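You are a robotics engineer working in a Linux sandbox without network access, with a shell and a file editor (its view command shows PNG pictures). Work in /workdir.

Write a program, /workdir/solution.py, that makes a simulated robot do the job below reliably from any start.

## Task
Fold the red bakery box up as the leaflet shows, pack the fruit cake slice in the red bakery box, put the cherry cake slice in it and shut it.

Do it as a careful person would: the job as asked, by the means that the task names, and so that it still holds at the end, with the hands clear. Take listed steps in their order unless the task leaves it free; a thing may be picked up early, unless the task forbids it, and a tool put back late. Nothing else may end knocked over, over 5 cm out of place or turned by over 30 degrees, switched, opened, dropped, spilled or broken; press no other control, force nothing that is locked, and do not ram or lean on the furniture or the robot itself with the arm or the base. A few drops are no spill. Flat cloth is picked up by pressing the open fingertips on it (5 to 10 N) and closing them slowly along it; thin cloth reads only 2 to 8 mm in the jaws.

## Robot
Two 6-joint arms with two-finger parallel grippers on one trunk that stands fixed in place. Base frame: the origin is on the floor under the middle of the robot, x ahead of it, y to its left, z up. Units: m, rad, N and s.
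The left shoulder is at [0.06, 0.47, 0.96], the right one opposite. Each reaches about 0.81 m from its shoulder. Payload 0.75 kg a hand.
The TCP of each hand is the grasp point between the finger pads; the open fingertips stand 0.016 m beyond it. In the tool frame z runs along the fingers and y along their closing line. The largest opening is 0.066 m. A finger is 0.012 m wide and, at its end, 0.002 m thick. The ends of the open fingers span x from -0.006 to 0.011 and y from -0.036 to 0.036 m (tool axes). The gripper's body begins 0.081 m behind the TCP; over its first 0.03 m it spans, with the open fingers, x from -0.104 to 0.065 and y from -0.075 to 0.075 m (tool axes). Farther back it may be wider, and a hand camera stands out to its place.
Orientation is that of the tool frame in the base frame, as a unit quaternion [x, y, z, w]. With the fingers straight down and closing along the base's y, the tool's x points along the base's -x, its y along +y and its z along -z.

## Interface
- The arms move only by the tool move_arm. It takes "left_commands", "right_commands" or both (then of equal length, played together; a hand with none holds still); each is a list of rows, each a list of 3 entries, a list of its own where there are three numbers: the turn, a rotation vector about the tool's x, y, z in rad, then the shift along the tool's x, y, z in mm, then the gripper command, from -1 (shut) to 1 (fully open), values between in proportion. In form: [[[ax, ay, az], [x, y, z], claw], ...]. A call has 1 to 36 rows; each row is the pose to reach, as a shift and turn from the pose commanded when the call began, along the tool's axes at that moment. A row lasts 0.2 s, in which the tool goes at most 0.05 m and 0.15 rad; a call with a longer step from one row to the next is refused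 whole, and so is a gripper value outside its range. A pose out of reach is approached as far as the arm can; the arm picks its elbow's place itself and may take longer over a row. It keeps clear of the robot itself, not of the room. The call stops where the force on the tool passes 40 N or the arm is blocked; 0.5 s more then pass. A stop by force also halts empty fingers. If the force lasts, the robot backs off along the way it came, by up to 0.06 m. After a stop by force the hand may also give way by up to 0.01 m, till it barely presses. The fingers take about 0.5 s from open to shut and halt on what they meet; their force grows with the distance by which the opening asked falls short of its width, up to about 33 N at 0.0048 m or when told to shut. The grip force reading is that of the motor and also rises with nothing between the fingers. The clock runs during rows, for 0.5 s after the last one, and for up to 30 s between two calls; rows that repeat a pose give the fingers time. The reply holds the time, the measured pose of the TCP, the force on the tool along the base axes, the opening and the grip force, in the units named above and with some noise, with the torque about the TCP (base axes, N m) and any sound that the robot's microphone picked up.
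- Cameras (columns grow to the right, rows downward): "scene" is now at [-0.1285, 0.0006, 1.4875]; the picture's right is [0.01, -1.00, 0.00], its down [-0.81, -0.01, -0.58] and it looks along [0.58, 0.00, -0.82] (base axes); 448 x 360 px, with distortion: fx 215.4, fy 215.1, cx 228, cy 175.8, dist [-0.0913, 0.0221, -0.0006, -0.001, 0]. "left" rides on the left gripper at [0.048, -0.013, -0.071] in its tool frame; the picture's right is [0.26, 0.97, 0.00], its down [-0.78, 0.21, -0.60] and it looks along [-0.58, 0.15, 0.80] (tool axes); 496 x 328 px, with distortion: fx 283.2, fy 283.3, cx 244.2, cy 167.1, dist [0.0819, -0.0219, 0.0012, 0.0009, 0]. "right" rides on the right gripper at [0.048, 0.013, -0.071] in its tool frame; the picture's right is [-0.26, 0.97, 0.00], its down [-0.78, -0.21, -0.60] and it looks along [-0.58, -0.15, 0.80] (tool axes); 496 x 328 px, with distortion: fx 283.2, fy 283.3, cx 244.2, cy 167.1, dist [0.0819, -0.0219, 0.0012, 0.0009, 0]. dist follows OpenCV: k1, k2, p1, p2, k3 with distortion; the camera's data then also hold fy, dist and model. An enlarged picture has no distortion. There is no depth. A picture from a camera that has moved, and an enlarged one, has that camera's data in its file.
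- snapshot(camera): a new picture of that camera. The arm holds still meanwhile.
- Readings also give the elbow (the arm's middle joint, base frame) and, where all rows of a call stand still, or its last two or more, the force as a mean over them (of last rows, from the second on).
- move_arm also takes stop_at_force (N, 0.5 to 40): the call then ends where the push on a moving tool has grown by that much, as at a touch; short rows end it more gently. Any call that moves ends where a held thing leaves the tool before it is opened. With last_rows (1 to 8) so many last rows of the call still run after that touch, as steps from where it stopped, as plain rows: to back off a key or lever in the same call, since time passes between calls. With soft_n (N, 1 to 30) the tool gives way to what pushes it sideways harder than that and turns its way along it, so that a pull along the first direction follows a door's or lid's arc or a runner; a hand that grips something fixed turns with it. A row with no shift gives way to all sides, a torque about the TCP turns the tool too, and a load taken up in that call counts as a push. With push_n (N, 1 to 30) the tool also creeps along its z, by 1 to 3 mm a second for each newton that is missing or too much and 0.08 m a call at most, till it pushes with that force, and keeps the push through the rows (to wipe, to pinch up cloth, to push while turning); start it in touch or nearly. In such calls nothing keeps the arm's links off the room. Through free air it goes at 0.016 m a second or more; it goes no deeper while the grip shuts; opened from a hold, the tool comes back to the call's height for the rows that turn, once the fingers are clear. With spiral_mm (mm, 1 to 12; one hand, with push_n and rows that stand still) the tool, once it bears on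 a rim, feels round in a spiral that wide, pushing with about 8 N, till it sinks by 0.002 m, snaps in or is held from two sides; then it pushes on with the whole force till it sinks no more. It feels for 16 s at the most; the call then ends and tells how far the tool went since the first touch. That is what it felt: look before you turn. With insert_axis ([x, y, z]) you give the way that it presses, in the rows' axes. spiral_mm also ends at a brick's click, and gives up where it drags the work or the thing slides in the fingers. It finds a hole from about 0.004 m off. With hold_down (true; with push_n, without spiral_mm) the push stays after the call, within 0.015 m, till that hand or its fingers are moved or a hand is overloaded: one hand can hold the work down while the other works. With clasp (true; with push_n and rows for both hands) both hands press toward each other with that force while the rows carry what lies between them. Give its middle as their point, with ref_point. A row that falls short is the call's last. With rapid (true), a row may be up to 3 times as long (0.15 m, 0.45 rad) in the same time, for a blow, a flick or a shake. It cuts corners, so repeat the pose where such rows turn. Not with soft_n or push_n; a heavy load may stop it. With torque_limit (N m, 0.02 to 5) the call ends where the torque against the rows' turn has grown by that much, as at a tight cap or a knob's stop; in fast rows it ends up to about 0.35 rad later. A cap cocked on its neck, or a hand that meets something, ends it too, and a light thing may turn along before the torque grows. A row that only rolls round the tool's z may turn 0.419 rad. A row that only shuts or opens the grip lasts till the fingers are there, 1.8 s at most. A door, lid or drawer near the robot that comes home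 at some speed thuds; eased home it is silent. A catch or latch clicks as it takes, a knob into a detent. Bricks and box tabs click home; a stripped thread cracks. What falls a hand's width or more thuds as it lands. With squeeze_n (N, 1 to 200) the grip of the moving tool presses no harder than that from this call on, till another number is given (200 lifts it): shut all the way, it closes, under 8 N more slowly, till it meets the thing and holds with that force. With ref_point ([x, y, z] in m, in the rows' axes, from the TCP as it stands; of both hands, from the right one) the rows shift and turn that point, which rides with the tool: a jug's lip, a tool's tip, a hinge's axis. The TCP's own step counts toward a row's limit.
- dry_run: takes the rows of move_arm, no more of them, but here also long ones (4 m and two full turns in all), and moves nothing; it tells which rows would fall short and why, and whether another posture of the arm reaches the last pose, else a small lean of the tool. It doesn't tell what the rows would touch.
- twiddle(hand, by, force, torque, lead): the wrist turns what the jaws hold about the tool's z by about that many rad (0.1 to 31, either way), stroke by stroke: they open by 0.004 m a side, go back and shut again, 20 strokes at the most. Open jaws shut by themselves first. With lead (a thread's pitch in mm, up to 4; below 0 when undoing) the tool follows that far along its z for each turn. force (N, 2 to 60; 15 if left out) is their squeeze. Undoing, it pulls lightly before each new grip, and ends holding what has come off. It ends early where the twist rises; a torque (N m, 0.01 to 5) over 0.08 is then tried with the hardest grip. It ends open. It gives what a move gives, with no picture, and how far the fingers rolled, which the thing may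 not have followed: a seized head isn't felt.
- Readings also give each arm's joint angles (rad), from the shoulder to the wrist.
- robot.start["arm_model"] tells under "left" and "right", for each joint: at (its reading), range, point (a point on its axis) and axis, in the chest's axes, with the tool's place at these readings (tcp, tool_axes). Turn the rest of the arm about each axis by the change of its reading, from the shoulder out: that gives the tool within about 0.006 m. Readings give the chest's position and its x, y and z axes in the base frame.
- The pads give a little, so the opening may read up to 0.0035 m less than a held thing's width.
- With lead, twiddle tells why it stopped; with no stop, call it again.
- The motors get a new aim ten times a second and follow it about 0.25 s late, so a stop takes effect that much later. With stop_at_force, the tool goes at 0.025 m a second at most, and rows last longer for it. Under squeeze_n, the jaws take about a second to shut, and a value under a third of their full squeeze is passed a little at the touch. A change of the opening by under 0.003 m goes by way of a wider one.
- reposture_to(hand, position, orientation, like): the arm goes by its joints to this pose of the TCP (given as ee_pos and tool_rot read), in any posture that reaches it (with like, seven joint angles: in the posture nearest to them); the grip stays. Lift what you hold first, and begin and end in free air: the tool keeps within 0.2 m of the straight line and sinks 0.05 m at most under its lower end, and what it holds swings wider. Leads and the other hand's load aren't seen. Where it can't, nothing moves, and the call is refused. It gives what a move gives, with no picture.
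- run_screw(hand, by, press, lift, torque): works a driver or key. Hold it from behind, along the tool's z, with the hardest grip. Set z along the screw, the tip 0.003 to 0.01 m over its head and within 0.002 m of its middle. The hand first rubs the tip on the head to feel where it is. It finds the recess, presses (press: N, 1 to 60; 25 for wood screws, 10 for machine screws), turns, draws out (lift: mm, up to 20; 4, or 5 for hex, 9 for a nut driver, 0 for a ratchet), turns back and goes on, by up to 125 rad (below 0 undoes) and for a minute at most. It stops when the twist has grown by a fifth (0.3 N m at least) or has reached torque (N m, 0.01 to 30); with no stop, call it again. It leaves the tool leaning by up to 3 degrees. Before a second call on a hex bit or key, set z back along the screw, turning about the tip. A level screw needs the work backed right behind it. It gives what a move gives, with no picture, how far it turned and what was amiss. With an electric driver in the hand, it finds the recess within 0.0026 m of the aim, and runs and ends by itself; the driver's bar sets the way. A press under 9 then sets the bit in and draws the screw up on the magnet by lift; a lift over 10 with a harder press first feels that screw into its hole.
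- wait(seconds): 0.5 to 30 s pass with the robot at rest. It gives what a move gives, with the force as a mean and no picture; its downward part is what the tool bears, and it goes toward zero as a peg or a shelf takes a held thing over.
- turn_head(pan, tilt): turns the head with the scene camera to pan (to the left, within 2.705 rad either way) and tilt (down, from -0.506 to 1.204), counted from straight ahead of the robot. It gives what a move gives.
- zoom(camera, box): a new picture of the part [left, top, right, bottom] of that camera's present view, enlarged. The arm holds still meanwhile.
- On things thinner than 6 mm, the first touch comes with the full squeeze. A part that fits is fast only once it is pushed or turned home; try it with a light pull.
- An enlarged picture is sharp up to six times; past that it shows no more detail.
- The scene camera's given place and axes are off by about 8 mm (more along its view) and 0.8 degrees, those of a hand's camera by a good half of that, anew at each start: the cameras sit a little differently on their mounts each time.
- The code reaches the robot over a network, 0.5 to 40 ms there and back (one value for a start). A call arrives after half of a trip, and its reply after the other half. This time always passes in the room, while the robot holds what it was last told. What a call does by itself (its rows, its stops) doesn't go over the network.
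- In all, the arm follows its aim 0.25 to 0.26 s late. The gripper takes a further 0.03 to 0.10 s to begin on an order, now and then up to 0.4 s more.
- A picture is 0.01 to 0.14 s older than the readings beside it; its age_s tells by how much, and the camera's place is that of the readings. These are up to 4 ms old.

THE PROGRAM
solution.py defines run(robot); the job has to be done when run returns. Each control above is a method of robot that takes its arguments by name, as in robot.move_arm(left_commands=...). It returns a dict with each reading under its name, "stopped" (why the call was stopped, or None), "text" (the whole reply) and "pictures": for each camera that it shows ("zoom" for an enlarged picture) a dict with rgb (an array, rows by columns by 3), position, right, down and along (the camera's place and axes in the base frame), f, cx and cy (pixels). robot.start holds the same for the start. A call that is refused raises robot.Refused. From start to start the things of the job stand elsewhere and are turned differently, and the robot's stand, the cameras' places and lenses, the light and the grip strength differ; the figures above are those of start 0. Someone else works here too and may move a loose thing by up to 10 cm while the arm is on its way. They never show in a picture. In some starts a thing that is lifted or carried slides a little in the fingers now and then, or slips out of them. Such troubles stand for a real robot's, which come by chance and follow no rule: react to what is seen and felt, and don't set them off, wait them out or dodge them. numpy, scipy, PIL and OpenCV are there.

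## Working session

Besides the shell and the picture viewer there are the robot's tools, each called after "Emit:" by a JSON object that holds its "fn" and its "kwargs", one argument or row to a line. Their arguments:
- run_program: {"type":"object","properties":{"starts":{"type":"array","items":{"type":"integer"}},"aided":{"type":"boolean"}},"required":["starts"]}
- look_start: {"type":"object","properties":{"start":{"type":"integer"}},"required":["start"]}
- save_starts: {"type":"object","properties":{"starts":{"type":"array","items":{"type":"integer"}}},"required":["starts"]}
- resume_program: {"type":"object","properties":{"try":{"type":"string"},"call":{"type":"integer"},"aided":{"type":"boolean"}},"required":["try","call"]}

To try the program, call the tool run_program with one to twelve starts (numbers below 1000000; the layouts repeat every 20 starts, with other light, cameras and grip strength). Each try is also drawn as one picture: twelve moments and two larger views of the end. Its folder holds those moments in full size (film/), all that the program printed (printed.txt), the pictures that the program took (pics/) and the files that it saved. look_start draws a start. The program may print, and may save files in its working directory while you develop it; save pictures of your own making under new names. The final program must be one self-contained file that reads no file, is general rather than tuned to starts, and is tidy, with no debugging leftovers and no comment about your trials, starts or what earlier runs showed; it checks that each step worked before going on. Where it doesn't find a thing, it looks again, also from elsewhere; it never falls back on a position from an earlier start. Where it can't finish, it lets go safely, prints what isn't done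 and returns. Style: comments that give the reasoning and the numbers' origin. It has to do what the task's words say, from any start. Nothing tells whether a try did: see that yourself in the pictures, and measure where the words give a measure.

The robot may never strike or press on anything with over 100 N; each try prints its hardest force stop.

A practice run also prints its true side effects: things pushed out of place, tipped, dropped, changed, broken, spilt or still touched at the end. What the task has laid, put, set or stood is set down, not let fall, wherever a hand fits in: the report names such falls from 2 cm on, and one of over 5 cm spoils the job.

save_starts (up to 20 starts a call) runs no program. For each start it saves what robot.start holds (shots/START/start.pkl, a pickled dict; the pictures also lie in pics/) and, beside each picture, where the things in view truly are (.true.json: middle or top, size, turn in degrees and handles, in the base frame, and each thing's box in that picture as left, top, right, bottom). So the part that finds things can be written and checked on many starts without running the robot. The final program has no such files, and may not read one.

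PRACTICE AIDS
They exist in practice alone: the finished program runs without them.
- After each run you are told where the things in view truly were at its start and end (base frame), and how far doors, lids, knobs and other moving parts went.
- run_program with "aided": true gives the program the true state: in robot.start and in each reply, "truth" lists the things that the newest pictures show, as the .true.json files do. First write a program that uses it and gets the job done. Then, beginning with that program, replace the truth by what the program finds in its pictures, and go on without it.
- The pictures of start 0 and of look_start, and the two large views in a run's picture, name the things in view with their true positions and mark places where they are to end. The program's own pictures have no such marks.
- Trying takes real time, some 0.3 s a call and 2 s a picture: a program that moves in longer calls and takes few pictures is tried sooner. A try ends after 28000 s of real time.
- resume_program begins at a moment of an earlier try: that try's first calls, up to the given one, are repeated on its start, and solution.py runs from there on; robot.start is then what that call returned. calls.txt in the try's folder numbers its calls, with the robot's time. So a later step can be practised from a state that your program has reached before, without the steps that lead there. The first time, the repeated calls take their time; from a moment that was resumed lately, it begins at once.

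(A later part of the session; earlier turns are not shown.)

```bash
cd /workdir; cat dev/base.py dev/model.py dev/shape.py | cut -c1-220
```

```text
import time, pickle, json
import numpy as np, cv2
from scipy.spatial.transform import Rotation as Rot, Slerp
np.set_printoptions(precision=4, suppress=True, linewidth=200)
def unit(v):
    v=np.asarray(v,float); return v/np.linalg.norm(v)
def frame(z,y):
    z=unit(z); y=unit(np.asarray(y,float)-z*np.dot(z,y)); return np.column_stack([np.cross(y,z),y,z])
def rv(R): return Rot.from_matrix(R).as_rotvec()
def rm(v): return Rot.from_rotvec(np.asarray(v,float)).as_matrix()
def meas(r,h): return np.array(r[h+'_ee_pos']), Rot.from_quat(r[h+'_tool_rot']).as_matrix()
SH={'left':np.array([0.06,0.47,0.96]),'right':np.array([0.06,-0.47,0.96])}
MIR={'left':np.array([-1,1,1,-1,1,-1.]),'right':np.ones(6)}
UP=np.hypot(0.06,0.3); UPA=np.arctan2(0.06,0.3); FORE=0.3; HAND=0.1997
R0=np.array([[0,0,1.],[0,1,0],[-1,0,0]])
QLO=np.array([-3.054,-1.815,0.035,-3.054,-1.832,-3.054]); QHI=np.array([3.054,1.221,3.106,3.054,2.199,3.054])
def Rx(a): c,s=np.cos(a),np.sin(a); return np.array([[1,0,0],[0,c,-s],[0,s,c]])
def Ry(a): c,s=np.cos(a),np.sin(a); return np.array([[c,0,s],[0,1,0],[-s,0,c]])
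def Rz(a): c,s=np.cos(a),np.sin(a); return np.array([[c,-s,0],[s,c,0],[0,0,1]])
def chain(h,q):
    A=Rz(q[0]); e=SH[h]+A@Ry(q[1])@np.array([0.06,0,0.3])
    B=A@Ry(q[1]+q[2]-np.pi/2); w=e+B[:,0]*FORE
    C=B@Rx(q[3]); D=C@Ry(q[4]); R=D@Rx(q[5])@R0; p=w+R[:,2]*HAND
    return p,R,np.array([[0,0,1],A[:,1],A[:,1],B[:,0],C[:,1],D[:,0]]),np.array([SH[h],SH[h],e,w,w,w])
def fk(h,q): return chain(h,q)[:2]
def jac(h,q):
    p,R,ax,pt=chain(h,q); return np.vstack([np.cross(ax,p-pt).T,ax.T])
def ik(h,p,R,near=None):
    w=p-R[:,2]*HAND-SH[h]; q0=np.arctan2(w[1],w[0]); r=np.hypot(w[0],w[1]); d=np.hypot(r,w[2])
    if d>UP+FORE-1e-4: return None
    a=np.arccos((UP**2+d*d-FORE**2)/(2*UP*d)); b=np.arccos((UP**2+FORE**2-d*d)/(2*UP*FORE))
    q1=np.arctan2(r,w[2])-a-UPA; q2=np.pi-b+UPA
    M=(Rz(q0)@Ry(q1+q2-np.pi/2)).T@R@R0.T
    q4=np.arccos(np.clip(M[0,0],-1,1)); q3=np.arctan2(M[1,0],-M[2,0]); q5=np.arctan2(M[0,1],M[0,2])
    wrap=lambda x:(x+np.pi)%(2*np.pi)-np.pi
    c=[np.array([q0,q1,q2,q3,q4,q5]),np.array([q0,q1,q2,wrap(q3+np.pi),-q4,wrap(q5+np.pi)])]
    return c[0] if near is None else min(c,key=lambda x:np.abs(x-near).sum())
def qread(r,h): return np.delete(np.array(r[h+'_joint angles']),2)*MIR[h]
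def q7(h,q): return np.insert(q*MIR[h],2,0).tolist()
def project(c,P):
    d=np.asarray(P,float)-c['position']; z=d@np.asarray(c['along']); x=d@np.asarray(c['right'])/z; y=d@np.asarray(c['down'])/z
    if 'dist' in c:
        k1,k2,p1,p2,_=c['dist']; r=np.minimum(x*x+y*y,2.5); k=1+k1*r+k2*r*r
        x,y=x*k+2*p1*x*y+p2*(r+2*x*x),y*k+p1*(r+2*y*y)+2*p2*x*y
    return np.stack([c['cx']+c['f']*x,c['cy']+c.get('fy',c['f'])*y],-1)
def grav(h,q):
    p,R,ax,pt=chain(h,q); e,w=pt[2],pt[3]
    ms=[(0.8,(SH[h]+e)/2,2),(0.6,(e+w)/2,3),(1.1,w+R[:,2]*.06-R[:,0]*.02,6)]
    return np.array([sum(-m*9.81*np.cross(ax[j],c-pt[j])[2] for m,c,n in ms if j<n) for j in range(6)])
TABLE=0.74; CARD=3.0
def _mirror(p): return [(-x,y) for x,y in p]
def _sym(p): return p+_mirror(p)[::-1]
_side=[(76.5,-70.7),(127.8,-70.7),(127.8,70.7),(76.5,70.7)]
_fear=[(80,-70.7),(80,-130.3),(116.5,-130.3),(126.3,-111.5),(126.3,-70.7)]
_bear=[(80,70.7),(80,129.3),(116.5,129.3),(126.3,110),(126.3,70.7)]
_wing=[(72,131.5),(80,133.7),(88,138.7),(96,146.7),(104,157),(116,178),(116,239.5),(72,257)]
# name: parent, hinge point, hinge axis, outline
PANELS={'base':(None,(0,0),(1,0),_sym([(76.5,-74),(76.5,74)])),
 'sideR':('base',(76.5,0),(0,-1),_side),'sideL':('base',(-76.5,0),(0,1),_mirror(_side)),
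 'fearR':('sideR',(0,-70.7),(-1,0),_fear),'fearL':('sideL',(0,-70.7),(-1,0),_mirror(_fear)),
 'bearR':('sideR',(0,70.7),(1,0),_bear),'bearL':('sideL',(0,70.7),(1,0),_mirror(_bear)),
 'front':('base',(0,-74),(-1,0),_sym([(78,-74),(78,-125.2)])),
 'top':('front',(0,-125.2),(-1,0),_sym([(74.5,-125.2),(74.5,-132)])),
 'inner':('top',(0,-132),(-1,0),_sym([(74,-132),(71.3,-181.2)])),
 'back':('base',(0,74),(1,0),_sym([(77.5,74),(77.5,125.2)])),
 'lid':('back',(0,125.2),(1,0),_sym([(72.5,125.2),(72.5,263.2)])),
 'wingR':('lid',(72,0),(0,-1),_wing),'wingL':('lid',(-72,0),(0,1),_mirror(_wing)),
 'flap':('lid',(0,263.2),(1,0),_sym([(68,263.2),(56.5,307)]))}
NAMES=list(PANELS); HINGES=NAMES[1:]
TRUE={'sideR':'right side','sideL':'left side','fearR':'right front ear','fearL':'left front ear','bearR':'right back ear','bearL':'left back ear','front':'front wall','top':'wall top','inner':'inner wall','back':'back w
def panel_frames(ang):
    """flat coordinates (mm, z=0 mid card) -> box frame (mm, z=0 table)"""
    F={'base':(np.eye(3),np.array([0,0,CARD/2]))}
    for n in HINGES:
        par,pt,ax,_=PANELS[n]; R,t=F[par]; a=np.radians(ang.get(n,0)); Q=Rx(a*ax[0]) if ax[0] else Ry(a*ax[1]); o=np.array([*pt,0.])
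        F[n]=(R@Q,t+R@(o-Q@o))
    return F
def _inside(poly,xy,margin=0.):
    p=np.array(poly,float); e=np.roll(p,-1,0)-p; n=np.c_[e[:,1],-e[:,0]]/np.linalg.norm(e,axis=1)[:,None]
    n*=np.sign(((p-p.mean(0))*n).sum(1))[:,None]
    return (xy@n.T-(p*n).sum(1)).max(-1)<margin
def _edge_samples(step=4.):
    S=[]
    for i,n in enumerate(NAMES):
        p=np.array(PANELS[n][3],float)
        for a,b in zip(p,np.roll(p,-1,0)):
            L=np.linalg.norm(b-a); t=(b-a)/L; o=np.array([t[1],-t[0]]); o*=np.sign(o@(a-p.mean(0)))
            k=max(1,int(L/step))
            for s in (np.arange(k)+.5)/k:
                x=a+(b-a)*s
                if any(_inside(PANELS[m][3],x+o*.8,.01) for m in NAMES if m!=n): continue
                if n=='inner' and o[1]<-.9 and 24<abs(x[0])<61:
                    if not 27<abs(x[0])<58: continue
                    x=x+o*3
                if n=='base': continue
                S.append([i,*x,*o])
    for sx in (1,-1):
        for x in np.arange(27,59,4.): S+= [[0,sx*x,-66.2,0,-1],[0,sx*x,-70.2,0,1]]
        S+=[[0,sx*24,-68.2,sx,0],[0,sx*60.5,-68.2,-sx,0]]*2
    return np.array(S)
EDGES=_edge_samples()
def redness(rgb):
    f=cv2.GaussianBlur(rgb.astype(np.float32),(0,0),.7)
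    return (f[...,0]-.5*(f[...,1]+f[...,2]))
def cam_in(c,R,t):
    """camera c seen from a frame (R,t in m), in mm"""
    d=dict(c); d['position']=R.T@(np.array(c['position'])-t)*1000
    for k in ('right','down','along'): d[k]=R.T@np.array(c[k])
    return d
def edge_points(ang,eye,rows=EDGES,side=None):
    F=panel_frames(ang); idx=rows[:,0].astype(int)
    R=np.array([F[n][0] for n in NAMES])[idx]; t=np.array([F[n][1] for n in NAMES])[idx]
    P=R[:,:,0]*rows[:,1:2]+R[:,:,1]*rows[:,2:3]+t; N=R[:,:,2]
    facing=((eye-P)*N).sum(1)/np.linalg.norm(eye-P,axis=1)
    if side is None: side=np.sign(facing)
    return P+N*side[:,None]*CARD/2,R[:,:,0]*rows[:,3:4]+R[:,:,1]*rows[:,4:5],N,facing
def hidden(ang,eye,P,own,margin=1.):
    F=panel_frames(ang); out=np.zeros(len(P),bool)
    for i,n in enumerate(NAMES):
        R,t=F[n]; e=R.T@(eye-t); q=(P-t)@R; s=e[2]/(e[2]-q[:,2]+1e-9)
        out|=(own!=i)&(s>0)&(q[:,2]*np.sign(e[2])<0)&_inside(PANELS[n][3],e[:2]+(q[:,:2]-e[:2])*s[:,None],margin)
    return out
def moved(c,d,about):
    """camera turned by d[3:] (rad) about a point and shifted by d[:3]"""
    Q=rm(d[3:]); o=dict(c); o['position']=about+Q@(c['position']-about)+d[:3]
    for k in ('right','down','along'): o[k]=Q@c[k]
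    return o
def draw(c,ang,rgb=None,sc=2):
    im=cv2.resize(c['rgb'] if rgb is None else rgb,None,fx=sc,fy=sc,interpolation=cv2.INTER_CUBIC)
    P,O,N,f=edge_points(ang,c['position']); v=~hidden(ang,c['position'],P,EDGES[:,0])&((P-c['position'])@c['along']>20)
    for u in (project(c,P[v])+.5)*sc-.5:
        if np.abs(u).max()<5000: cv2.circle(im,(int(round(u[0])),int(round(u[1]))),1,(0,255,0),-1)
    return im
def find_edges(c,ang,red,bad,reach):
    eye=c['position']; P,O,N,facing=edge_points(ang,eye)
    ok=(np.abs(facing)>.15)&((P-eye)@c['along']>25)&~hidden(ang,eye,P,EDGES[:,0])
    u=project(c,P); T=np.cross(N,O); t=project(c,P+T*.5)-u; n=np.c_[t[:,1],-t[:,0]]; n/=np.linalg.norm(n,axis=1)[:,None]+1e-9
    n*=np.sign((n*(project(c,P+O*.5)-u)).sum(1))[:,None]
    H,W=red.shape; ok&=(u[:,0]>2)&(u[:,0]<W-3)&(u[:,1]>2)&(u[:,1]<H-3)
    i=np.flatnonzero(ok)
    if len(i)==0: return i,u[i],n[i],facing[i]
    s=np.arange(-reach-2,reach+2.01,.5); g=(u[i,None]+n[i,None]*s[None,:,None]).astype(np.float32)
    prof=cv2.remap(red,g[...,0],g[...,1],cv2.INTER_LINEAR,borderMode=cv2.BORDER_REPLICATE); b=cv2.remap(bad,g[...,0],g[...,1],cv2.INTER_NEAREST,borderValue=1)
    lvl=np.percentile(prof.max(1),70)
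    drop=(prof[:,:-6]-prof[:,6:])/(prof[:,:-6]+.25*lvl); drop[(b[:,:-6]+b[:,6:])>0]=0; s=s[3:-3]
    drop=np.where(prof[:,:-6]>.3*lvl,drop,0)
    k=np.argmax(np.minimum(drop,.6)*(1-.4*np.abs(s)/reach),1); r=np.arange(len(i))
    grad=(prof[:,2:-4]-prof[:,4:-2]); w=np.maximum(grad,0)**2*(np.abs(np.arange(len(s))-k[:,None])<=4)
    at=(w*s).sum(1)/(w.sum(1)+1e-6); good=drop[r,k]>.25
    return i[good],(u[i]+n[i]*at[:,None])[good],n[i][good],np.sign(facing[i][good])
def finger_mask(rgb):
    f=cv2.GaussianBlur(rgb.astype(np.float32),(0,0),1); m=((f.max(2)<.5*np.percentile(f.max(2),85))&(f[...,0]<1.5*f[...,1]+8)).astype(np.uint8)
    m=cv2.morphologyEx(m,cv2.MORPH_OPEN,np.ones((7,7),np.uint8))
    return cv2.dilate(m,np.ones((9,9),np.uint8))
def fit(c,ang,about,prior,free={},reaches=(30,20,12,8,5,3,3)):
    red=redness(c['rgb']); bad=finger_mask(c['rgb']); names=list(free); x=np.zeros(6+len(names)); sig=np.r_[prior,[free[n] for n in names]]
    st=lambda x:(moved(c,x[:6],about),{**ang,**{n:ang.get(n,0)+x[6+j] for j,n in enumerate(names)}})
    eps=np.r_[[.05]*3,[2e-4]*3,[.05]*len(names)]
    for reach in reaches:
        cc,a=st(x); i,uv,n,side=find_edges(cc,a,red,bad,reach)
        if len(i)<8: return cc,a,x,None
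        def res(x):
            cc,a=st(x); return ((project(cc,edge_points(a,cc['position'],EDGES[i],side)[0])-uv)*n).sum(1)
        r=res(x); J=np.column_stack([(res(x+np.eye(len(x))[j]*eps[j])-r)/eps[j] for j in range(len(x))]); d=np.zeros(len(x))
        for k in range(8):
            e=r+J@d; sc=max(.7,reach/3*.8**k); w=1/(1+(e/sc)**2)**2/(2*sc)**2
            A=J.T@(J*w[:,None])+np.diag(sig**-2.); d=-np.linalg.solve(A,J.T@(w*r)+x/sig**2)
        x=x+d
    e=res(x); cc,a=st(x)
    return cc,a,x,dict(n=len(i),inl=int((np.abs(e)<1.5).sum()),rms=float(np.sqrt(np.median(e**2))),sd=np.sqrt(np.diag(np.linalg.inv(A))),i=i,e=e)
TIPX=3.3; TIPZ=16.
def finger_edges(w):
    P=[];D=[];O=[]
    for s in (1,-1):
        y=w/2
        for u in np.linspace(2,30,12):
            P.append([8.25+.2*u,s*(y+1.8+.42*u),15.9-u]); D.append([.2,s*.42,-1]); O.append([1,0,.3])
            P.append([-1.65-.35*u,s*(y-.1+.1*u),15.9-u]); D.append([-.35,s*.1,-1]); O.append([0,-s,0])
        for x in np.linspace(.3,6.3,6): P.append([x,s*(y-.1),15.9]); D.append([1,0,0]); O.append([0,-s,0])
    return np.array(P),np.array(D),np.array(O)
def fit_mount(c,w):
    """c: hand camera in the tool frame (mm); w: opening in mm"""
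    P,D,O=finger_edges(w); g=cv2.GaussianBlur(c['rgb'].astype(np.float32).max(2),(0,0),.7); g=np.log(g+15); x=np.zeros(6); sig=np.array([4,4,4,.005,.005,.005]); eps=[.05]*3+[2e-4]*3
    pr=lambda x,P:project(moved(c,x,c['position']),P)
    for reach in (40,25,15,8,4,3,3):
        u=pr(x,P); t=pr(x,P+D*.3)-u; n=np.c_[t[:,1],-t[:,0]]; n/=np.linalg.norm(n,axis=1)[:,None]; n*=np.sign((n*(pr(x,P+O*.3)-u)).sum(1))[:,None]
        s=np.arange(-reach,reach+.01,.5); q=(u[:,None]+n[:,None]*s[None,:,None]).astype(np.float32)
        prof=cv2.remap(g,q[...,0],q[...,1],cv2.INTER_LINEAR,borderMode=cv2.BORDER_REPLICATE); gr=prof[:,2:]-prof[:,:-2]; k=gr.argmax(1); s=s[1:-1]
        lin=np.exp(prof); wt=np.maximum(lin[:,2:]-lin[:,:-2],0)**2*(np.abs(np.arange(len(s))-k[:,None])<=4); r=-(wt*s).sum(1)/(wt.sum(1)+1e-9)
        ok=(gr.max(1)>.1)&(u[:,0]>5)&(u[:,0]<g.shape[1]-6)&(u[:,1]<g.shape[0]-6)
        J=np.column_stack([((pr(x+np.eye(6)[j]*eps[j],P)-u)*n).sum(1)/eps[j] for j in range(6)]); d=np.zeros(6)
        for k in range(8):
            e=r+J@d; sc=max(.6,reach/2*.75**k); wgt=ok/(1+(e/sc)**2)**2/sc**2
            d=-np.linalg.solve(J.T@(J*wgt[:,None])+np.diag(sig**-2.),J.T@(wgt*r)+x/sig**2)
        x=x+d
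    return moved(c,x,c['position']),x,float((ok&(np.abs(r+J@d)<1)).mean())
def cam_out(c,R,t):
    d=dict(c); d['position']=R@c['position']/1000+t
    for k in ('right','down','along'): d[k]=R@c[k]
    return d
def cam_R(c): return np.column_stack([c['right'],c['down'],c['along']])
def _slab(x0,x1,y0,y1,z0,z1,r):
    """spheres (x, y, z, radius) that fill a block, mm"""
    ax=lambda a,b:np.linspace(a+r,b-r,int(np.ceil((b-a-2*r)/(1.3*r)))+1) if b-a>2*r else [(a+b)/2]
    return [(x,y,z,r) for x in ax(x0,x1) for y in ax(y0,y1) for z in ax(z0,z1)]
def _corners(x0,x1,y0,y1,z0,z1,r=5):
    return [(x,y,z,r) for x in (x0+r,x1-r) for y in (y0+r,y1-r) for z in (z0+r,z1-r)]
RAIL=(-33,28,-70,70,-98,-64); MOTOR=(-33,30,-36,36,-135,-95); MOUNT=(-106,-55,-24,24,-134,-82)
BODY=np.array(_slab(*RAIL,16)+_corners(*RAIL)+_slab(*MOTOR,20)+_slab(*MOUNT,18)+_corners(*MOUNT)+[(-45,0,-112,12),(54,0,-78,19)]+[(0,0,z,28) for z in (-150,-175,-200)],float)
def finger_spheres(w):
    S=[]
    for s in (1,-1):
        for u in (1.5,6,12,20,30,42,55,68):
            t=min(1.9+.32*u,20); r=t/2; xa,xb=8.3+.2*u,-1.7-.35*u
            for x in np.linspace(xb+r,xa-r,3): S.append((x,s*(w/2+.1*u+r),16-u,r))
    return np.array(S)
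```

```bash
cd /workdir; cat dev/core.py | cut -c1-260
```

```text
HANDS=('left','right')
I_BOX=slice(0,3); I_ANG=slice(3,17); I_SCENE=slice(17,23); I_ARM={'left':slice(23,45),'right':slice(45,67)}
ARM_SD=np.r_[.015,.02,.025,.045,.045,.045, 9,9,7, .008,.008,.008, .002,.004,.02,.02, 1.5,1.5,1.5,.009,.009,.009]
class World:
    def __init__(s,x,y,yaw):
        s.x=np.zeros(67); s.x[:3]=x,y,yaw
        s.P=np.diag(np.r_[10,10,.05,np.full(14,.3),[7,7,7,.011,.011,.011],ARM_SD,ARM_SD]**2); s.mount={}
    def box(s,x=None):
        x=s.x if x is None else x
        return Rz(x[2]),np.array([x[0]/1000,x[1]/1000,TABLE])
    def ang(s,x=None): return dict(zip(HINGES,(s.x if x is None else x)[I_ANG]))
    def expect(s,name,a=None,sd=5.):
        i=3+HINGES.index(name); s.P[i,:]=0; s.P[:,i]=0; s.P[i,i]=sd**2
        if a is not None: s.x[i]=a
    def shake(s,mm,rad=None):
        s.P[I_BOX,I_BOX]+=np.diag([mm,mm,mm/120 if rad is None else rad])**2
    def travelled(s,h,dq):
        i=np.arange(I_ARM[h].stop-6,I_ARM[h].stop); rho=np.exp(-dq/1.5)
        s.x[i]*=rho; s.P[i,:]*=rho; s.P[:,i]*=rho; s.P[i,i]+=(1-rho**2)*ARM_SD[-6:]**2
    def true(s,h,q,x=None):
        a=(s.x if x is None else x)[I_ARM[h]]; g=grav(h,q); g[1:3]-=[5,3]
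        p,R=fk(h,q+a[:6]+np.r_[0,a[12:16]*g[1:5],0])
        return p+(a[6:9]+a[16:19])/1000,rm(a[9:12]+a[19:22])@R
    def joints(s,h,p,R,near):
        q=ik(h,p,R,near)
        if q is None: q=near
        for k in range(8):
            tp,tR=s.true(h,q); e=np.r_[p-tp,rv(R@tR.T)*.2]
            if np.abs(e).max()<1e-4: return q
            J=jac(h,q)*np.array([1,1,1,.2,.2,.2])[:,None]; q=q+np.clip(np.linalg.solve(J.T@J+1e-6*np.eye(6),J.T@e),-.3,.3)
        return q if np.abs(e).max()<2e-3 else None
    def felt(s,h,q,point,z,sd=.7):
        """a point of the tool (mm) is known to be z mm above the table"""
        def height(x): p,R=s.true(h,q,x); return (p[2]-TABLE)*1000+R[2]@point
        e=np.sqrt(np.diag(s.P))*.01; z0=height(s.x); H=np.zeros(len(s.x))
        for j in np.arange(len(s.x))[I_ARM[h]]: H[j]=(height(s.x+np.eye(len(H))[j]*e[j])-z0)/e[j]
        v=H@s.P@H+sd**2; log('felt',h,round(z0-z,1),'sd',round(np.sqrt(v),1))
        if abs(z0-z)>3*np.sqrt(v)+2: return False
        K=s.P@H/v; s.x=s.x+K*(z-z0); s.P=s.P-np.outer(K,K)*v
        return True
    def camera(s,name,c,q,x=None):
        x=s.x if x is None else x
        if name=='scene':
            d=x[I_SCENE]; c={**c,**{k:np.array(c[k]) for k in ('position','right','down','along')}}
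            c=moved(c,np.r_[d[:3]/1000,d[3:]],c['position'])
        else:
            p,R=s.true(name,q,x); c={**c,**cam_out(s.mount[name],R,p)}
        return cam_in(c,*s.box(x))
    def fit(s,name,c,q=None,reaches=(12,8,5,3,3),commit=True):
        red=redness(c['rgb']); bad=finger_mask(c['rgb']); c0=s.camera(name,c,q); R0_=cam_R(c0)
        def par(x):
            k=s.camera(name,c,q,x); return np.r_[k['position']-c0['position'],rv(cam_R(k)@R0_.T)*100,x[I_ANG]]
        sd=np.sqrt(np.diag(s.P)); H=np.zeros((20,67)); H[6:,I_ANG]=np.eye(14); p0=par(s.x)
        for j in np.r_[np.arange(67)[I_BOX],np.arange(67)[I_SCENE if name=='scene' else I_ARM[name]]]:
            x=s.x.copy(); x[j]+=sd[j]*.01; H[:,j]=(par(x)-p0)/(sd[j]*.01)
        S=H@s.P@H.T+1e-6*np.eye(20); L=np.linalg.cholesky(S); K=s.P@H.T@np.linalg.inv(L).T; z=np.zeros(20)
        for reach in reaches:
            x=s.x+K@z; cc=s.camera(name,c,q,x); a=s.ang(x); i,uv,n,side=find_edges(cc,a,red,bad,reach)
            if len(i)<8: return None
            def res(d):
                k=moved(cc,np.r_[d[:3],d[3:6]/100],cc['position']); b={m:a[m]+d[6+j] for j,m in enumerate(HINGES)}
                return ((project(k,edge_points(b,k['position'],EDGES[i],side)[0])-uv)*n).sum(1)
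            r=res(np.zeros(20)); J=np.column_stack([(res(e*.02)-r)/.02 for e in np.eye(20)])@L; d=np.zeros(20)
            for k in range(8):
                e=r+J@d; sc=max(.8,reach/2*.8**k); w=1/(1+(e/sc)**2)**2/(2*sc)**2
                A=J.T@(J*w[:,None])+np.eye(20); d=-np.linalg.solve(A,J.T@(w*r)+z)
            z=z+d
        good=np.abs(r+J@d)<1.5; x=s.x+K@z
        info=dict(n=len(i),inl=int(good.sum()),z=float(np.linalg.norm(z)),seen={m:int((good&(EDGES[i,0]==j)).sum()) for j,m in enumerate(NAMES)},x=x,P=s.P-K@(np.eye(20)-np.linalg.inv(A))@K.T)
        if commit: s.x,s.P=info['x'],info['P']
        return info

def friction(h,q):
    g=grav(h,q)
    return np.array([0,2+3*g[1],4,14*g[3],6*g[4],0])/1000,np.array([2.5,8+1.65*abs(g[1]),8,2.5,3.5,2.5])/1000
STIFF=np.array([125,450,400,30,100,30.])
class Stuck(Exception): pass
class Rig:
    def __init__(s,robot,world):
        s.robot=robot; s.w=world; s.plan=Planner(world); s.r=robot.start; s.cmd={}; s.q={}; s.dir={h:np.zeros(6) for h in HANDS}; s.claw={h:1. for h in HANDS}; s.sounds=[]; s.aimq={}; s.goal={}; s.last={}; s.holder=None; s.load={h:np.zeros(3) for h in HANDS}; 
        for h in HANDS: s.q[h]=s.read(h); s.cmd[h]=fk(h,s.q[h]-friction(h,s.q[h])[0])
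    def read(s,h):
        q=qread(s.r,h); p,R=meas(s.r,h); fp,fR=fk(h,q); J=jac(h,q); W=np.diag([1/.0002]*3+[1/.002]*3)**2
        return q+np.linalg.solve(J.T@W@J+np.eye(6)/.001**2,J.T@W@np.r_[p-fp,rv(R@fR.T)])
    def took(s,r):
        s.r=r; s.calls+=1
        for h in HANDS:
            q=s.read(h); s.w.travelled(h,np.linalg.norm(q-s.q[h])); s.q[h]=q
        for l in r['text'].split('\n'):
            if any(k in l for k in ('sound','click','thud','heard')): s.sounds.append(l); log('SOUND',l)
            if 'out of reach' in l or 'would meet' in l or l.startswith('stopped'): log('!!',l)
    def pose(s,h):
        """true fingertip pose in the box frame (mm)"""
        p,R=s.w.true(h,s.q[h]); Rb,tb=s.w.box()
        return Rb.T@(p+R@TIP/1000-tb)*1000,Rb.T@R
    def solve(s,h,p,R,near=None):
        Rb,tb=s.w.box(); R=Rb@R; q=s.w.joints(h,tb+(Rb@p-R@TIP)/1000,R,s.q[h] if near is None else near)
        if q is None or (q<QLO+.02).any() or (q>QHI-.02).any() or q[2]<.3: raise Stuck(f'{h} hand cannot reach {p} {q}')
        return q
    def jump(s,h,q):
        p,R=fk(h,q-friction(h,q)[0]); q0=s.q[h]
        r=s.robot.reposture_to(hand=h,position=p.tolist(),orientation=Rot.from_matrix(R).as_quat().tolist(),like=q7(h,q))
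        s.cmd[h]=(p,R); s.dir[h]=np.zeros(6); s.took(r); s.aimq[h]=q; s.goal.pop(h,None); s.load[h]=np.zeros(3)
    def play(s,paths,still=None,**opt):
        """paths: hand -> list of (joints, claw)"""
        n=max(map(len,paths.values())); C={}; s.last={}
        for h,path in paths.items():
            path=path+[path[-1]]*(n-len(path)); C[h]=[]; last=s.aimq.get(h,s.q[h])
            for i,(q,claw,F) in enumerate(path):
                bend=jac(h,q)[:3].T@(s.w.box()[0]@F)/STIFF; s.load[h]=F
                if still and still[i][0]>0: bend[1]=max(bend[1],0)
                q=q+bend
                s.dir[h]=np.clip(s.dir[h]+(q-last)/.002,-1,1); last=q; sag,fr=friction(h,q)
                if still: s.dir[h][1:3]=still[i]
                C[h].append((*fk(h,q-sag+fr*s.dir[h]),claw))
            s.aimq[h]=last
        seq={h:[] for h in C}; prev={h:(*s.cmd[h],s.claw[h]) for h in C}
        for i in range(n):
            k=int(max(max(np.linalg.norm(C[h][i][0]-prev[h][0])/.048,np.linalg.norm(rv(C[h][i][1]@prev[h][1].T))/.145) for h in C))+1
            for h in C:
                (p0,Ra,_),(p1,Rb,g)=prev[h],C[h][i]; prev[h]=C[h][i]
                seq[h]+=[(p0+(p1-p0)*(j+1)/k,rm(rv(Rb@Ra.T)*(j+1)/k)@Ra,g) for j in range(k)]
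        for i in range(0,len(seq[h]),36):
            kw={}
            for h in seq:
                p0,Ra=s.cmd[h]; part=seq[h][i:i+36]
                kw[h+'_commands']=[[rv(Ra.T@R).tolist(),(Ra.T@(p-p0)*1000).tolist(),float(g)] for p,R,g in part]
                s.cmd[h]=part[-1][:2]; s.claw[h]=part[-1][2]
            s.took(s.robot.move_arm(**kw,**opt))
            if s.r['stopped'] or 'out of reach' in s.r['text']:
                for h in HANDS: s.jump(h,s.q[h])
                s.press=0
                return False
        return True
    def path(s,h,points,step=12.,turn=.1):
        """points: (p,R,claw) in the box frame; straight lines between them"""
        p0,Ra=s.goal.get(h) or s.pose(h); q=s.q[h]; g0=s.claw[h]; F0=s.load[h]; out=[]
        for p,R,g,F in points:
            p=np.asarray(p,float); R=Ra if R is None else R; g=g0 if g is None else g; w=rv(R@Ra.T); F=np.zeros(3) if F is None else np.array(F,float)
            k=int(max(np.linalg.norm(p-p0)/step,np.linalg.norm(w)/turn,np.linalg.norm(F-F0)/6))+1
            for t in (np.arange(k)+1)/k:
                q=s.solve(h,p0+(p-p0)*t,rm(w*t)@Ra,q); out.append((q,g0+(g-g0)*t,F0+(F-F0)*t))
            p0,Ra,g0,F0=p,R,g,F
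        s.goal[h]=(p0,Ra)
        return out
    def go(s,h,*points,step=12.,turn=.1,**opt):
        return s.play({h:s.path(h,[(tuple(p)+(None,)*3)[:4] for p in points],step,turn)},**opt)
    def follow(s,ways,step=20.,turn=.13,**opt):
        """ways: hand -> waypoints; the hands pass their waypoints together"""
        paths={h:[] for h in ways}
        for pts in zip(*ways.values()):
            pts={h:(w.p,w.R,w.claw,w.F) for h,w in zip(ways,pts)}; k=max(s.steps(h,pt,step,turn) for h,pt in pts.items())
            for h,pt in pts.items(): paths[h]+=s.leg(h,pt,k,paths[h][-1][0] if paths[h] else s.q[h])
        return s.play(paths,**opt)
    def creep(s,h,q,steps,shoulder,**opt):
        """steps: (shift of the tip from joints q, force, claw); the elbow stays still, the shoulder goes down (1) or up (-1)"""
        Rb=s.w.box()[0]; path=[]; w=np.array([1,shoulder<0,0,.3,1,0]); n=2+(shoulder<0); q=q+[0,s.sunk*(shoulder>0),0,0,0,0]
        def tip(q): p,R=fk(h,q); return p+R@TIP/1000
        p0=tip(q)
        for d,F,claw in steps:
            for k in range(3):
                _,_,ax,pt=chain(h,q); q=q+w*(np.linalg.pinv(np.cross(ax,tip(q)-pt).T[:n]*w)@(p0+Rb@d/1000-tip(q))[:n])
            path.append((q,claw,np.array(F,float)))
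        s.goal.pop(h,None)
        return s.play({h:path},[(shoulder,0)]*len(path),**opt)
    def start(s,h): return (*(s.goal.get(h) or s.pose(h)),s.claw[h],s.load[h])[:4] if h not in s.last else s.last[h]
    def steps(s,h,pt,step,turn):
        p0,Ra,g0,F0=s.start(h); p,R,g,F=pt; F=np.zeros(3) if F is None else F
        return int(max(np.linalg.norm(p-p0)/step,np.linalg.norm(rv(R@Ra.T))/turn,np.linalg.norm(F-F0)/8))+1
    def leg(s,h,pt,k,q):
        p0,Ra,g0,F0=s.start(h); p,R,g,F=pt; F=np.zeros(3) if F is None else np.array(F,float); w=rv(R@Ra.T); out=[]
        for t in (np.arange(k)+1)/k:
            q=s.solve(h,p0+(p-p0)*t,rm(w*t)@Ra,q); out.append((q,g0+(g-g0)*t,F0+(F-F0)*t))
        s.last[h]=(p,R,g,F); s.goal[h]=(p,R)
        return out
    def travel(s,goals):
        """goals: hand -> (joints, claw), through free air"""
        P=s.plan; now={h:(s.aimq.get(h,s.q[h]),s.claw[h]) for h in HANDS}; other=dict(zip(HANDS,HANDS[::-1])); hs=list(goals)
        orders=[[(h,goals[h]) for h in o] for o in (hs,hs[::-1])]
        orders+=[[(o[1][0],(HOME[o[1][0]],o[1][1][1]))]+o for o in orders if len(o)==2]
        for order in orders:
            at=dict(now); legs=[]
            for h,(q,claw) in order:
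                qs=P.route(h,at[h][0],q,(at[h][1],claw),P.spheres(other[h],*at[other[h]]))
                if qs is None: break
                legs.append({h:[(x,claw,np.zeros(3)) for x in qs[1:]]}); at[h]=(q,claw)
            else: break
        else: raise Stuck('no free way for the arms')
        if len(legs)==2:
            both={**legs[0],**legs[1]}; n=max(map(len,both.values()))
            if all(between(*[P.spheres(h,*v[min(i,len(v)-1)][:2]) for h,v in both.items()])>20 for i in range(n)): legs=[both]
        for leg in legs:
            for h in leg: s.goal.pop(h,None)
            if not s.play(leg): raise Stuck('an arm was stopped on its way')
    def ready(s,*opts):
        s.travel({o.h:(s.solve(o.h,o.ways[0].p,o.ways[0].R,o.qs[0]),o.ways[0].claw) for o in opts})
    def touched(s,h,z,claw=-1):
        R=s.pose(h)[1]; P=finger_points(width(claw)); return s.w.felt(h,s.q[h],TIP+P[np.argmin(P@R[2])],z)
    def grip(s,h,claw,**opt):
        s.took(s.robot.move_arm(**{h+'_commands':[[[0,0,0],[0,0,0],claw]]},**opt)); s.claw[h]=claw
    def calibrate(s,h,c,r):
        p,R=meas(r,h); m,x,ok=fit_mount(cam_in(c,R,p),r[h+'_grip_width']*1000)
        s.w.mount[h]={k:m[k] for k in ('position','right','down','along')}; return ok
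    def look(s,name,tag='',**kw):
        if name=='scene':
            c=s.scene
            u,v=project(s.w.camera('scene',c,None),kw.pop('at',[0,50,20])); k=kw.pop('half',60)
            u=np.clip(u,k,447-k); v=np.clip(v,k*.8,359-k*.8)
            r=s.robot.zoom(camera='scene',box=[int(u-k),int(v-k*.8),int(u+k),int(v+k*.8)]); c=r['pictures']['zoom']
        else: r=s.robot.snapshot(camera=name); c=r['pictures'][name]
        if kw.pop('mount',0): log('mount',s.calibrate(name,c,s.r))
        q=s.q.get(name); DBG['views'].append((tag,name,c,q,s.w.x.copy(),s.w.P.copy(),r.get('truth')))
        info=s.w.fit(name,c,q,**kw); debug_view(s,name,c,q,info,tag,r)
        return info
TIP=np.array([TIPX,0,TIPZ])
def aim(az,tilt,roll=0.):
    """tool pointing down, leaning by tilt towards azimuth az; roll 0: fingers close across the lean, camera underneath"""
    a=np.radians(az); t=np.radians(tilt); d=np.array([np.cos(a),np.sin(a),0])
    return frame(d*np.sin(t)+[0,0,-np.cos(t)],[-d[1],d[0],0])@Rz(np.radians(roll))
```

```bash
cd /workdir; cat dev/plan.py | cut -c1-260
```

```text
from collections import namedtuple
from scipy.spatial.distance import cdist
Way=namedtuple('Way','p R claw F ang touch',defaults=(None,None,None,()))
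UPV=np.array([0,0,1.])
def _halfplanes(poly):
    p=np.array(poly,float); e=np.roll(p,-1,0)-p; n=np.c_[e[:,1],-e[:,0]]/np.linalg.norm(e,axis=1)[:,None]
    n*=np.sign(((p-p.mean(0))*n).sum(1))[:,None]
    return n.T,(p*n).sum(1)
RIMS={n:_halfplanes(PANELS[n][3]) for n in NAMES}
_FR={}
def frames(ang):
    key=tuple(round(ang.get(n,0),1) for n in HINGES)
    if key not in _FR: _FR[key]=panel_frames(ang)
    return _FR[key]
def width(claw): return 33+33*claw
def claw_for(w): return w/33-1
_FS={}
def hand_spheres(claw):
    k=round(width(claw))
    if k not in _FS:
        S=np.vstack([finger_spheres(k),BODY]); S[:,:3]-=TIP; _FS[k]=S
    return _FS[k]
NF=len(finger_spheres(0))
def finger_points(w):
    u=np.arange(0,64,2.)
    return np.vstack([np.c_[x,s*(w/2+y),-u] for s in (1,-1) for x in (5+.2*u,-5-.35*u) for y in (.1*u,1.85+.42*u)])
SHUT=finger_points(0)
def on_panel(ang,name,x,y,z=0.):
    R,t=frames(ang)[name]; return R@[x,y,z]+t
def touching(ang,name,x,y,R,pts=SHUT):
    """tip place at which the fingers just touch the outer face of a panel"""
    Q,t=frames(ang)[name]; q=pts@(Q.T@R).T+[x,y,0]; n,d=RIMS[name]; q=q[(q[:,:2]@n-d).max(1)<0]
    return Q@[x,y,-CARD/2-(q[:,2].max() if len(q) else 0)]+t
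def orientations(tilts=(0,12,24,36,46),azs=range(0,360,30),rolls=range(0,360,30)):
    return [aim(a,t,r-a) for t in tilts for a in (azs if t else [0]) for r in rolls]
def tilt_of(R): return np.degrees(np.arccos(np.clip(-R[2,2],-1,1)))
HOME={'left':np.array([-.25,-.2,1.65,0,1.55,0]),'right':np.array([.25,-.2,1.65,0,1.55,0])}
Option=namedtuple('Option','cost h ways qs S gap')
def between(S,T): return (cdist(S[:,:3],T[:,:3])-S[:,3:]-T[:,3]).min()
class Planner:
    def __init__(s,world): s.w=world; s.blocks=[]
    def spheres(s,h,q,claw,p=None,R=None):
        Rb,tb=s.w.box()
        if p is None:
            p,R=s.w.true(h,q); p=Rb.T@(p+R@TIP/1000-tb)*1000; R=Rb.T@R
        H=hand_spheres(claw); e=Rb.T@(SH[h]+Rz(q[0])@Ry(q[1])@[.06,0,.3]-tb)*1000; w=p-R[:,2]*216
        return np.vstack([np.c_[H[:,:3]@R.T+p,H[:,3]],np.c_[w+np.outer(np.linspace(.1,1,8),e-w),np.full(8,30.)]])
    def gap(s,S,ang,touch=(),why=False):
        """least clearance (mm); fingers may touch what is named in touch"""
        Rb,tb=s.w.box(); B=S[:,:3]@Rb.T+tb*1000; r=S[:,3]; G={}
        G['trunk']=(np.hypot(np.maximum(B[:,0]-180,0),np.maximum(B[:,2]-833,0))-r).min()-12
        G['table']=(S[NF:,2]-r[NF:]).min()
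        if 'table' not in touch: G['table']=min(G['table'],(S[:NF,2]-r[:NF]).min()+6)
        for name,c,Q,half in s.blocks:
            k=NF if name in touch else 0
            G[name]=(np.linalg.norm(np.maximum(np.abs((B[k:]-c)@Q)-half,0),axis=1)-r[k:]).min()
        for n,(R,t) in frames(ang).items():
            if R[2,2]>.9999 and t[2]<2: continue
            q=(S[:,:3]-t)@R; N,d=RIMS[n]; g=np.hypot(np.maximum((q[:,:2]@N-d).max(1),0),q[:,2])-CARD/2-r
            G[n]=g[NF:].min() if n in touch else min(g[NF:].min(),g[:NF].min()+3)
        return min((v,k) for k,v in G.items()) if why else min(G.values())
    def reach(s,h,ways):
        """joints for each waypoint, or None; the arm's error is taken as constant along them"""
        Rb,tb=s.w.box(); qs=[]; fix=None; last=None
        for w in ways:
            if last is not None and w.R is last.R and np.abs(w.p-last.p).max()<.5: qs.append(qs[-1]); continue
            R=Rb@w.R; p=tb+(Rb@w.p-R@TIP)/1000; last=w
            if fix is None:
                q=ik(h,p,R)
                if q is None or q[4]<.15 or q[4]>2.25: return None
                tp,tR=s.w.true(h,q); fix=p-tp,R@tR.T
            q=ik(h,p+fix[0],fix[1]@R)
            if q is None or q[2]<.5 or q[4]<.25 or abs(q[3])>2.3 or (q<QLO+.12).any() or (q>QHI-.12).any() or qs and np.abs(q-qs[-1]).max()>2.2: return None
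            qs.append(q)
        return qs
    def sight(s,h,w):
        """how many edge points of the blank the hand's camera has in view"""
        if h not in s.w.mount: return 50
        m=s.w.mount[h]; P=(s.rim-w.p)@w.R+TIP-m['position']; z=P@m['along']; x,y=P@m['right']/z,P@m['down']/z
        return float((np.minimum(1,150/np.abs(z))*((z>30)&(np.abs(x)<.8)&(y>-.55)&(y<.25))).sum())
    def options(s,hands,plans,keep=25,eyes=1.,least=3.):
        """plans: (cost, ways); returns those that an arm can follow without a collision, the best first"""
        out=[]; plans=list(plans); s.rim=edge_points(s.w.ang(),UPV*500)[0]
        for h in hands:
            cand=[]; n=0
            for cost,ways in plans:
                qs=s.reach(h,ways)
                if qs:
                    Q=np.array(qs); strain=4*max(0,.85-Q[:,2].min())+3*max(0,.6-Q[:,4].min())+.3*np.abs(Q[:,3]).max()+.12*np.abs(Q[:,5]).max()
                    cand.append((cost+strain+eyes*2*np.exp(-s.sight(h,ways[1])/40),ways,qs))
            for cost,ways,qs in sorted(cand,key=lambda c:c[0]):
                S=[]; gap=99
                for w,q in zip(ways,qs):
                    S.append(s.spheres(h,q,w.claw,w.p,w.R)); gap=min(gap,s.gap(S[-1],w.ang,w.touch))
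                    if gap<least: break
                else:
                    out.append(Option(cost+.25*max(0,14-gap),h,ways,qs,S,gap)); n+=1
                    if n==keep: break
        return sorted(out,key=lambda o:o.cost)
    def pair(s,A,B,together=False,least=8.):
        """the best two options of different hands that keep clear of each other"""
        cand=sorted(((a.cost+b.cost,i,j) for i,a in enumerate(A[:150]) for j,b in enumerate(B[:300]) if a.h!=b.h)); best=None
        for k,(cost,i,j) in enumerate(cand[:6000]):
            if best and cost>best[0]: break
            a,b=A[i],B[j]; gap=99
            for Sa,Sb in (zip(a.S[::-1],b.S[::-1]) if together else ((S,b.S[-1]) for S in a.S[::-1])):
                gap=min(gap,between(Sa,Sb))
                if gap<least: break
            else:
                cost+=.12*max(0,25-gap)
                if not best or cost<best[0]: best=(cost,a,b,gap)
        if not best: raise Stuck(f'no room for both hands ({len(A)}, {len(B)} options)')
        log('pair cost %.1f gap %.0f'%(best[0],best[3]),[(o.h,float(round(o.cost,1)),round(o.gap),describe(o.ways[1].R)) for o in best[1:3]],len(A),len(B))
        s.cost=best[0]
        return best[1:3]
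    def line(s,h,qs):
        out=[qs[0]]
        for a,b in zip(qs,qs[1:]):
            (p,R),(p1,R1)=fk(h,a),fk(h,b); k=int(max(np.linalg.norm(p1-p)/.04,np.linalg.norm(rv(R1@R.T))/.135,np.abs(b-a).max()/.15))+1
            out+=[a+(b-a)*(i+1)/k for i in range(k)]
        return out
    def route(s,h,a,b,claws,other):
        ang=s.w.ang(); up=lambda q,d:q-np.array([0,d,0,0,0,0])
        def gap(q,claw):
            S=s.spheres(h,q,claw); return min(s.gap(S,ang),between(S,other)-5)
        ends=gap(a,claws[0]),gap(b,claws[1])
        if between(s.spheres(h,b,claws[1]),other)<6: return None
        for via in ([],[up(b,.15)],[up(a,.15),up(b,.15)],[up(a,.3),up(b,.3)],[up(a,.5),up(b,.5)],[up(a,.2),HOME[h],up(b,.2)],[up(a,.5),HOME[h],up(b,.5)]):
            qs=s.line(h,[a]+via+[b]); n=len(qs)
            if all(min(gap(q,c) for c in set(claws))>min(20,ends[0]-2+4*i,ends[1]-2+4*(n-1-i)) for i,q in list(enumerate(qs))[1:-1]): return qs
def describe(R):
    az=np.degrees(np.arctan2(R[1,2],R[0,2])); t=tilt_of(R); M=aim(az,t).T@R
    return int(round(az)),int(round(t)),int(round(np.degrees(np.arctan2(M[1,0],M[0,0]))))
```

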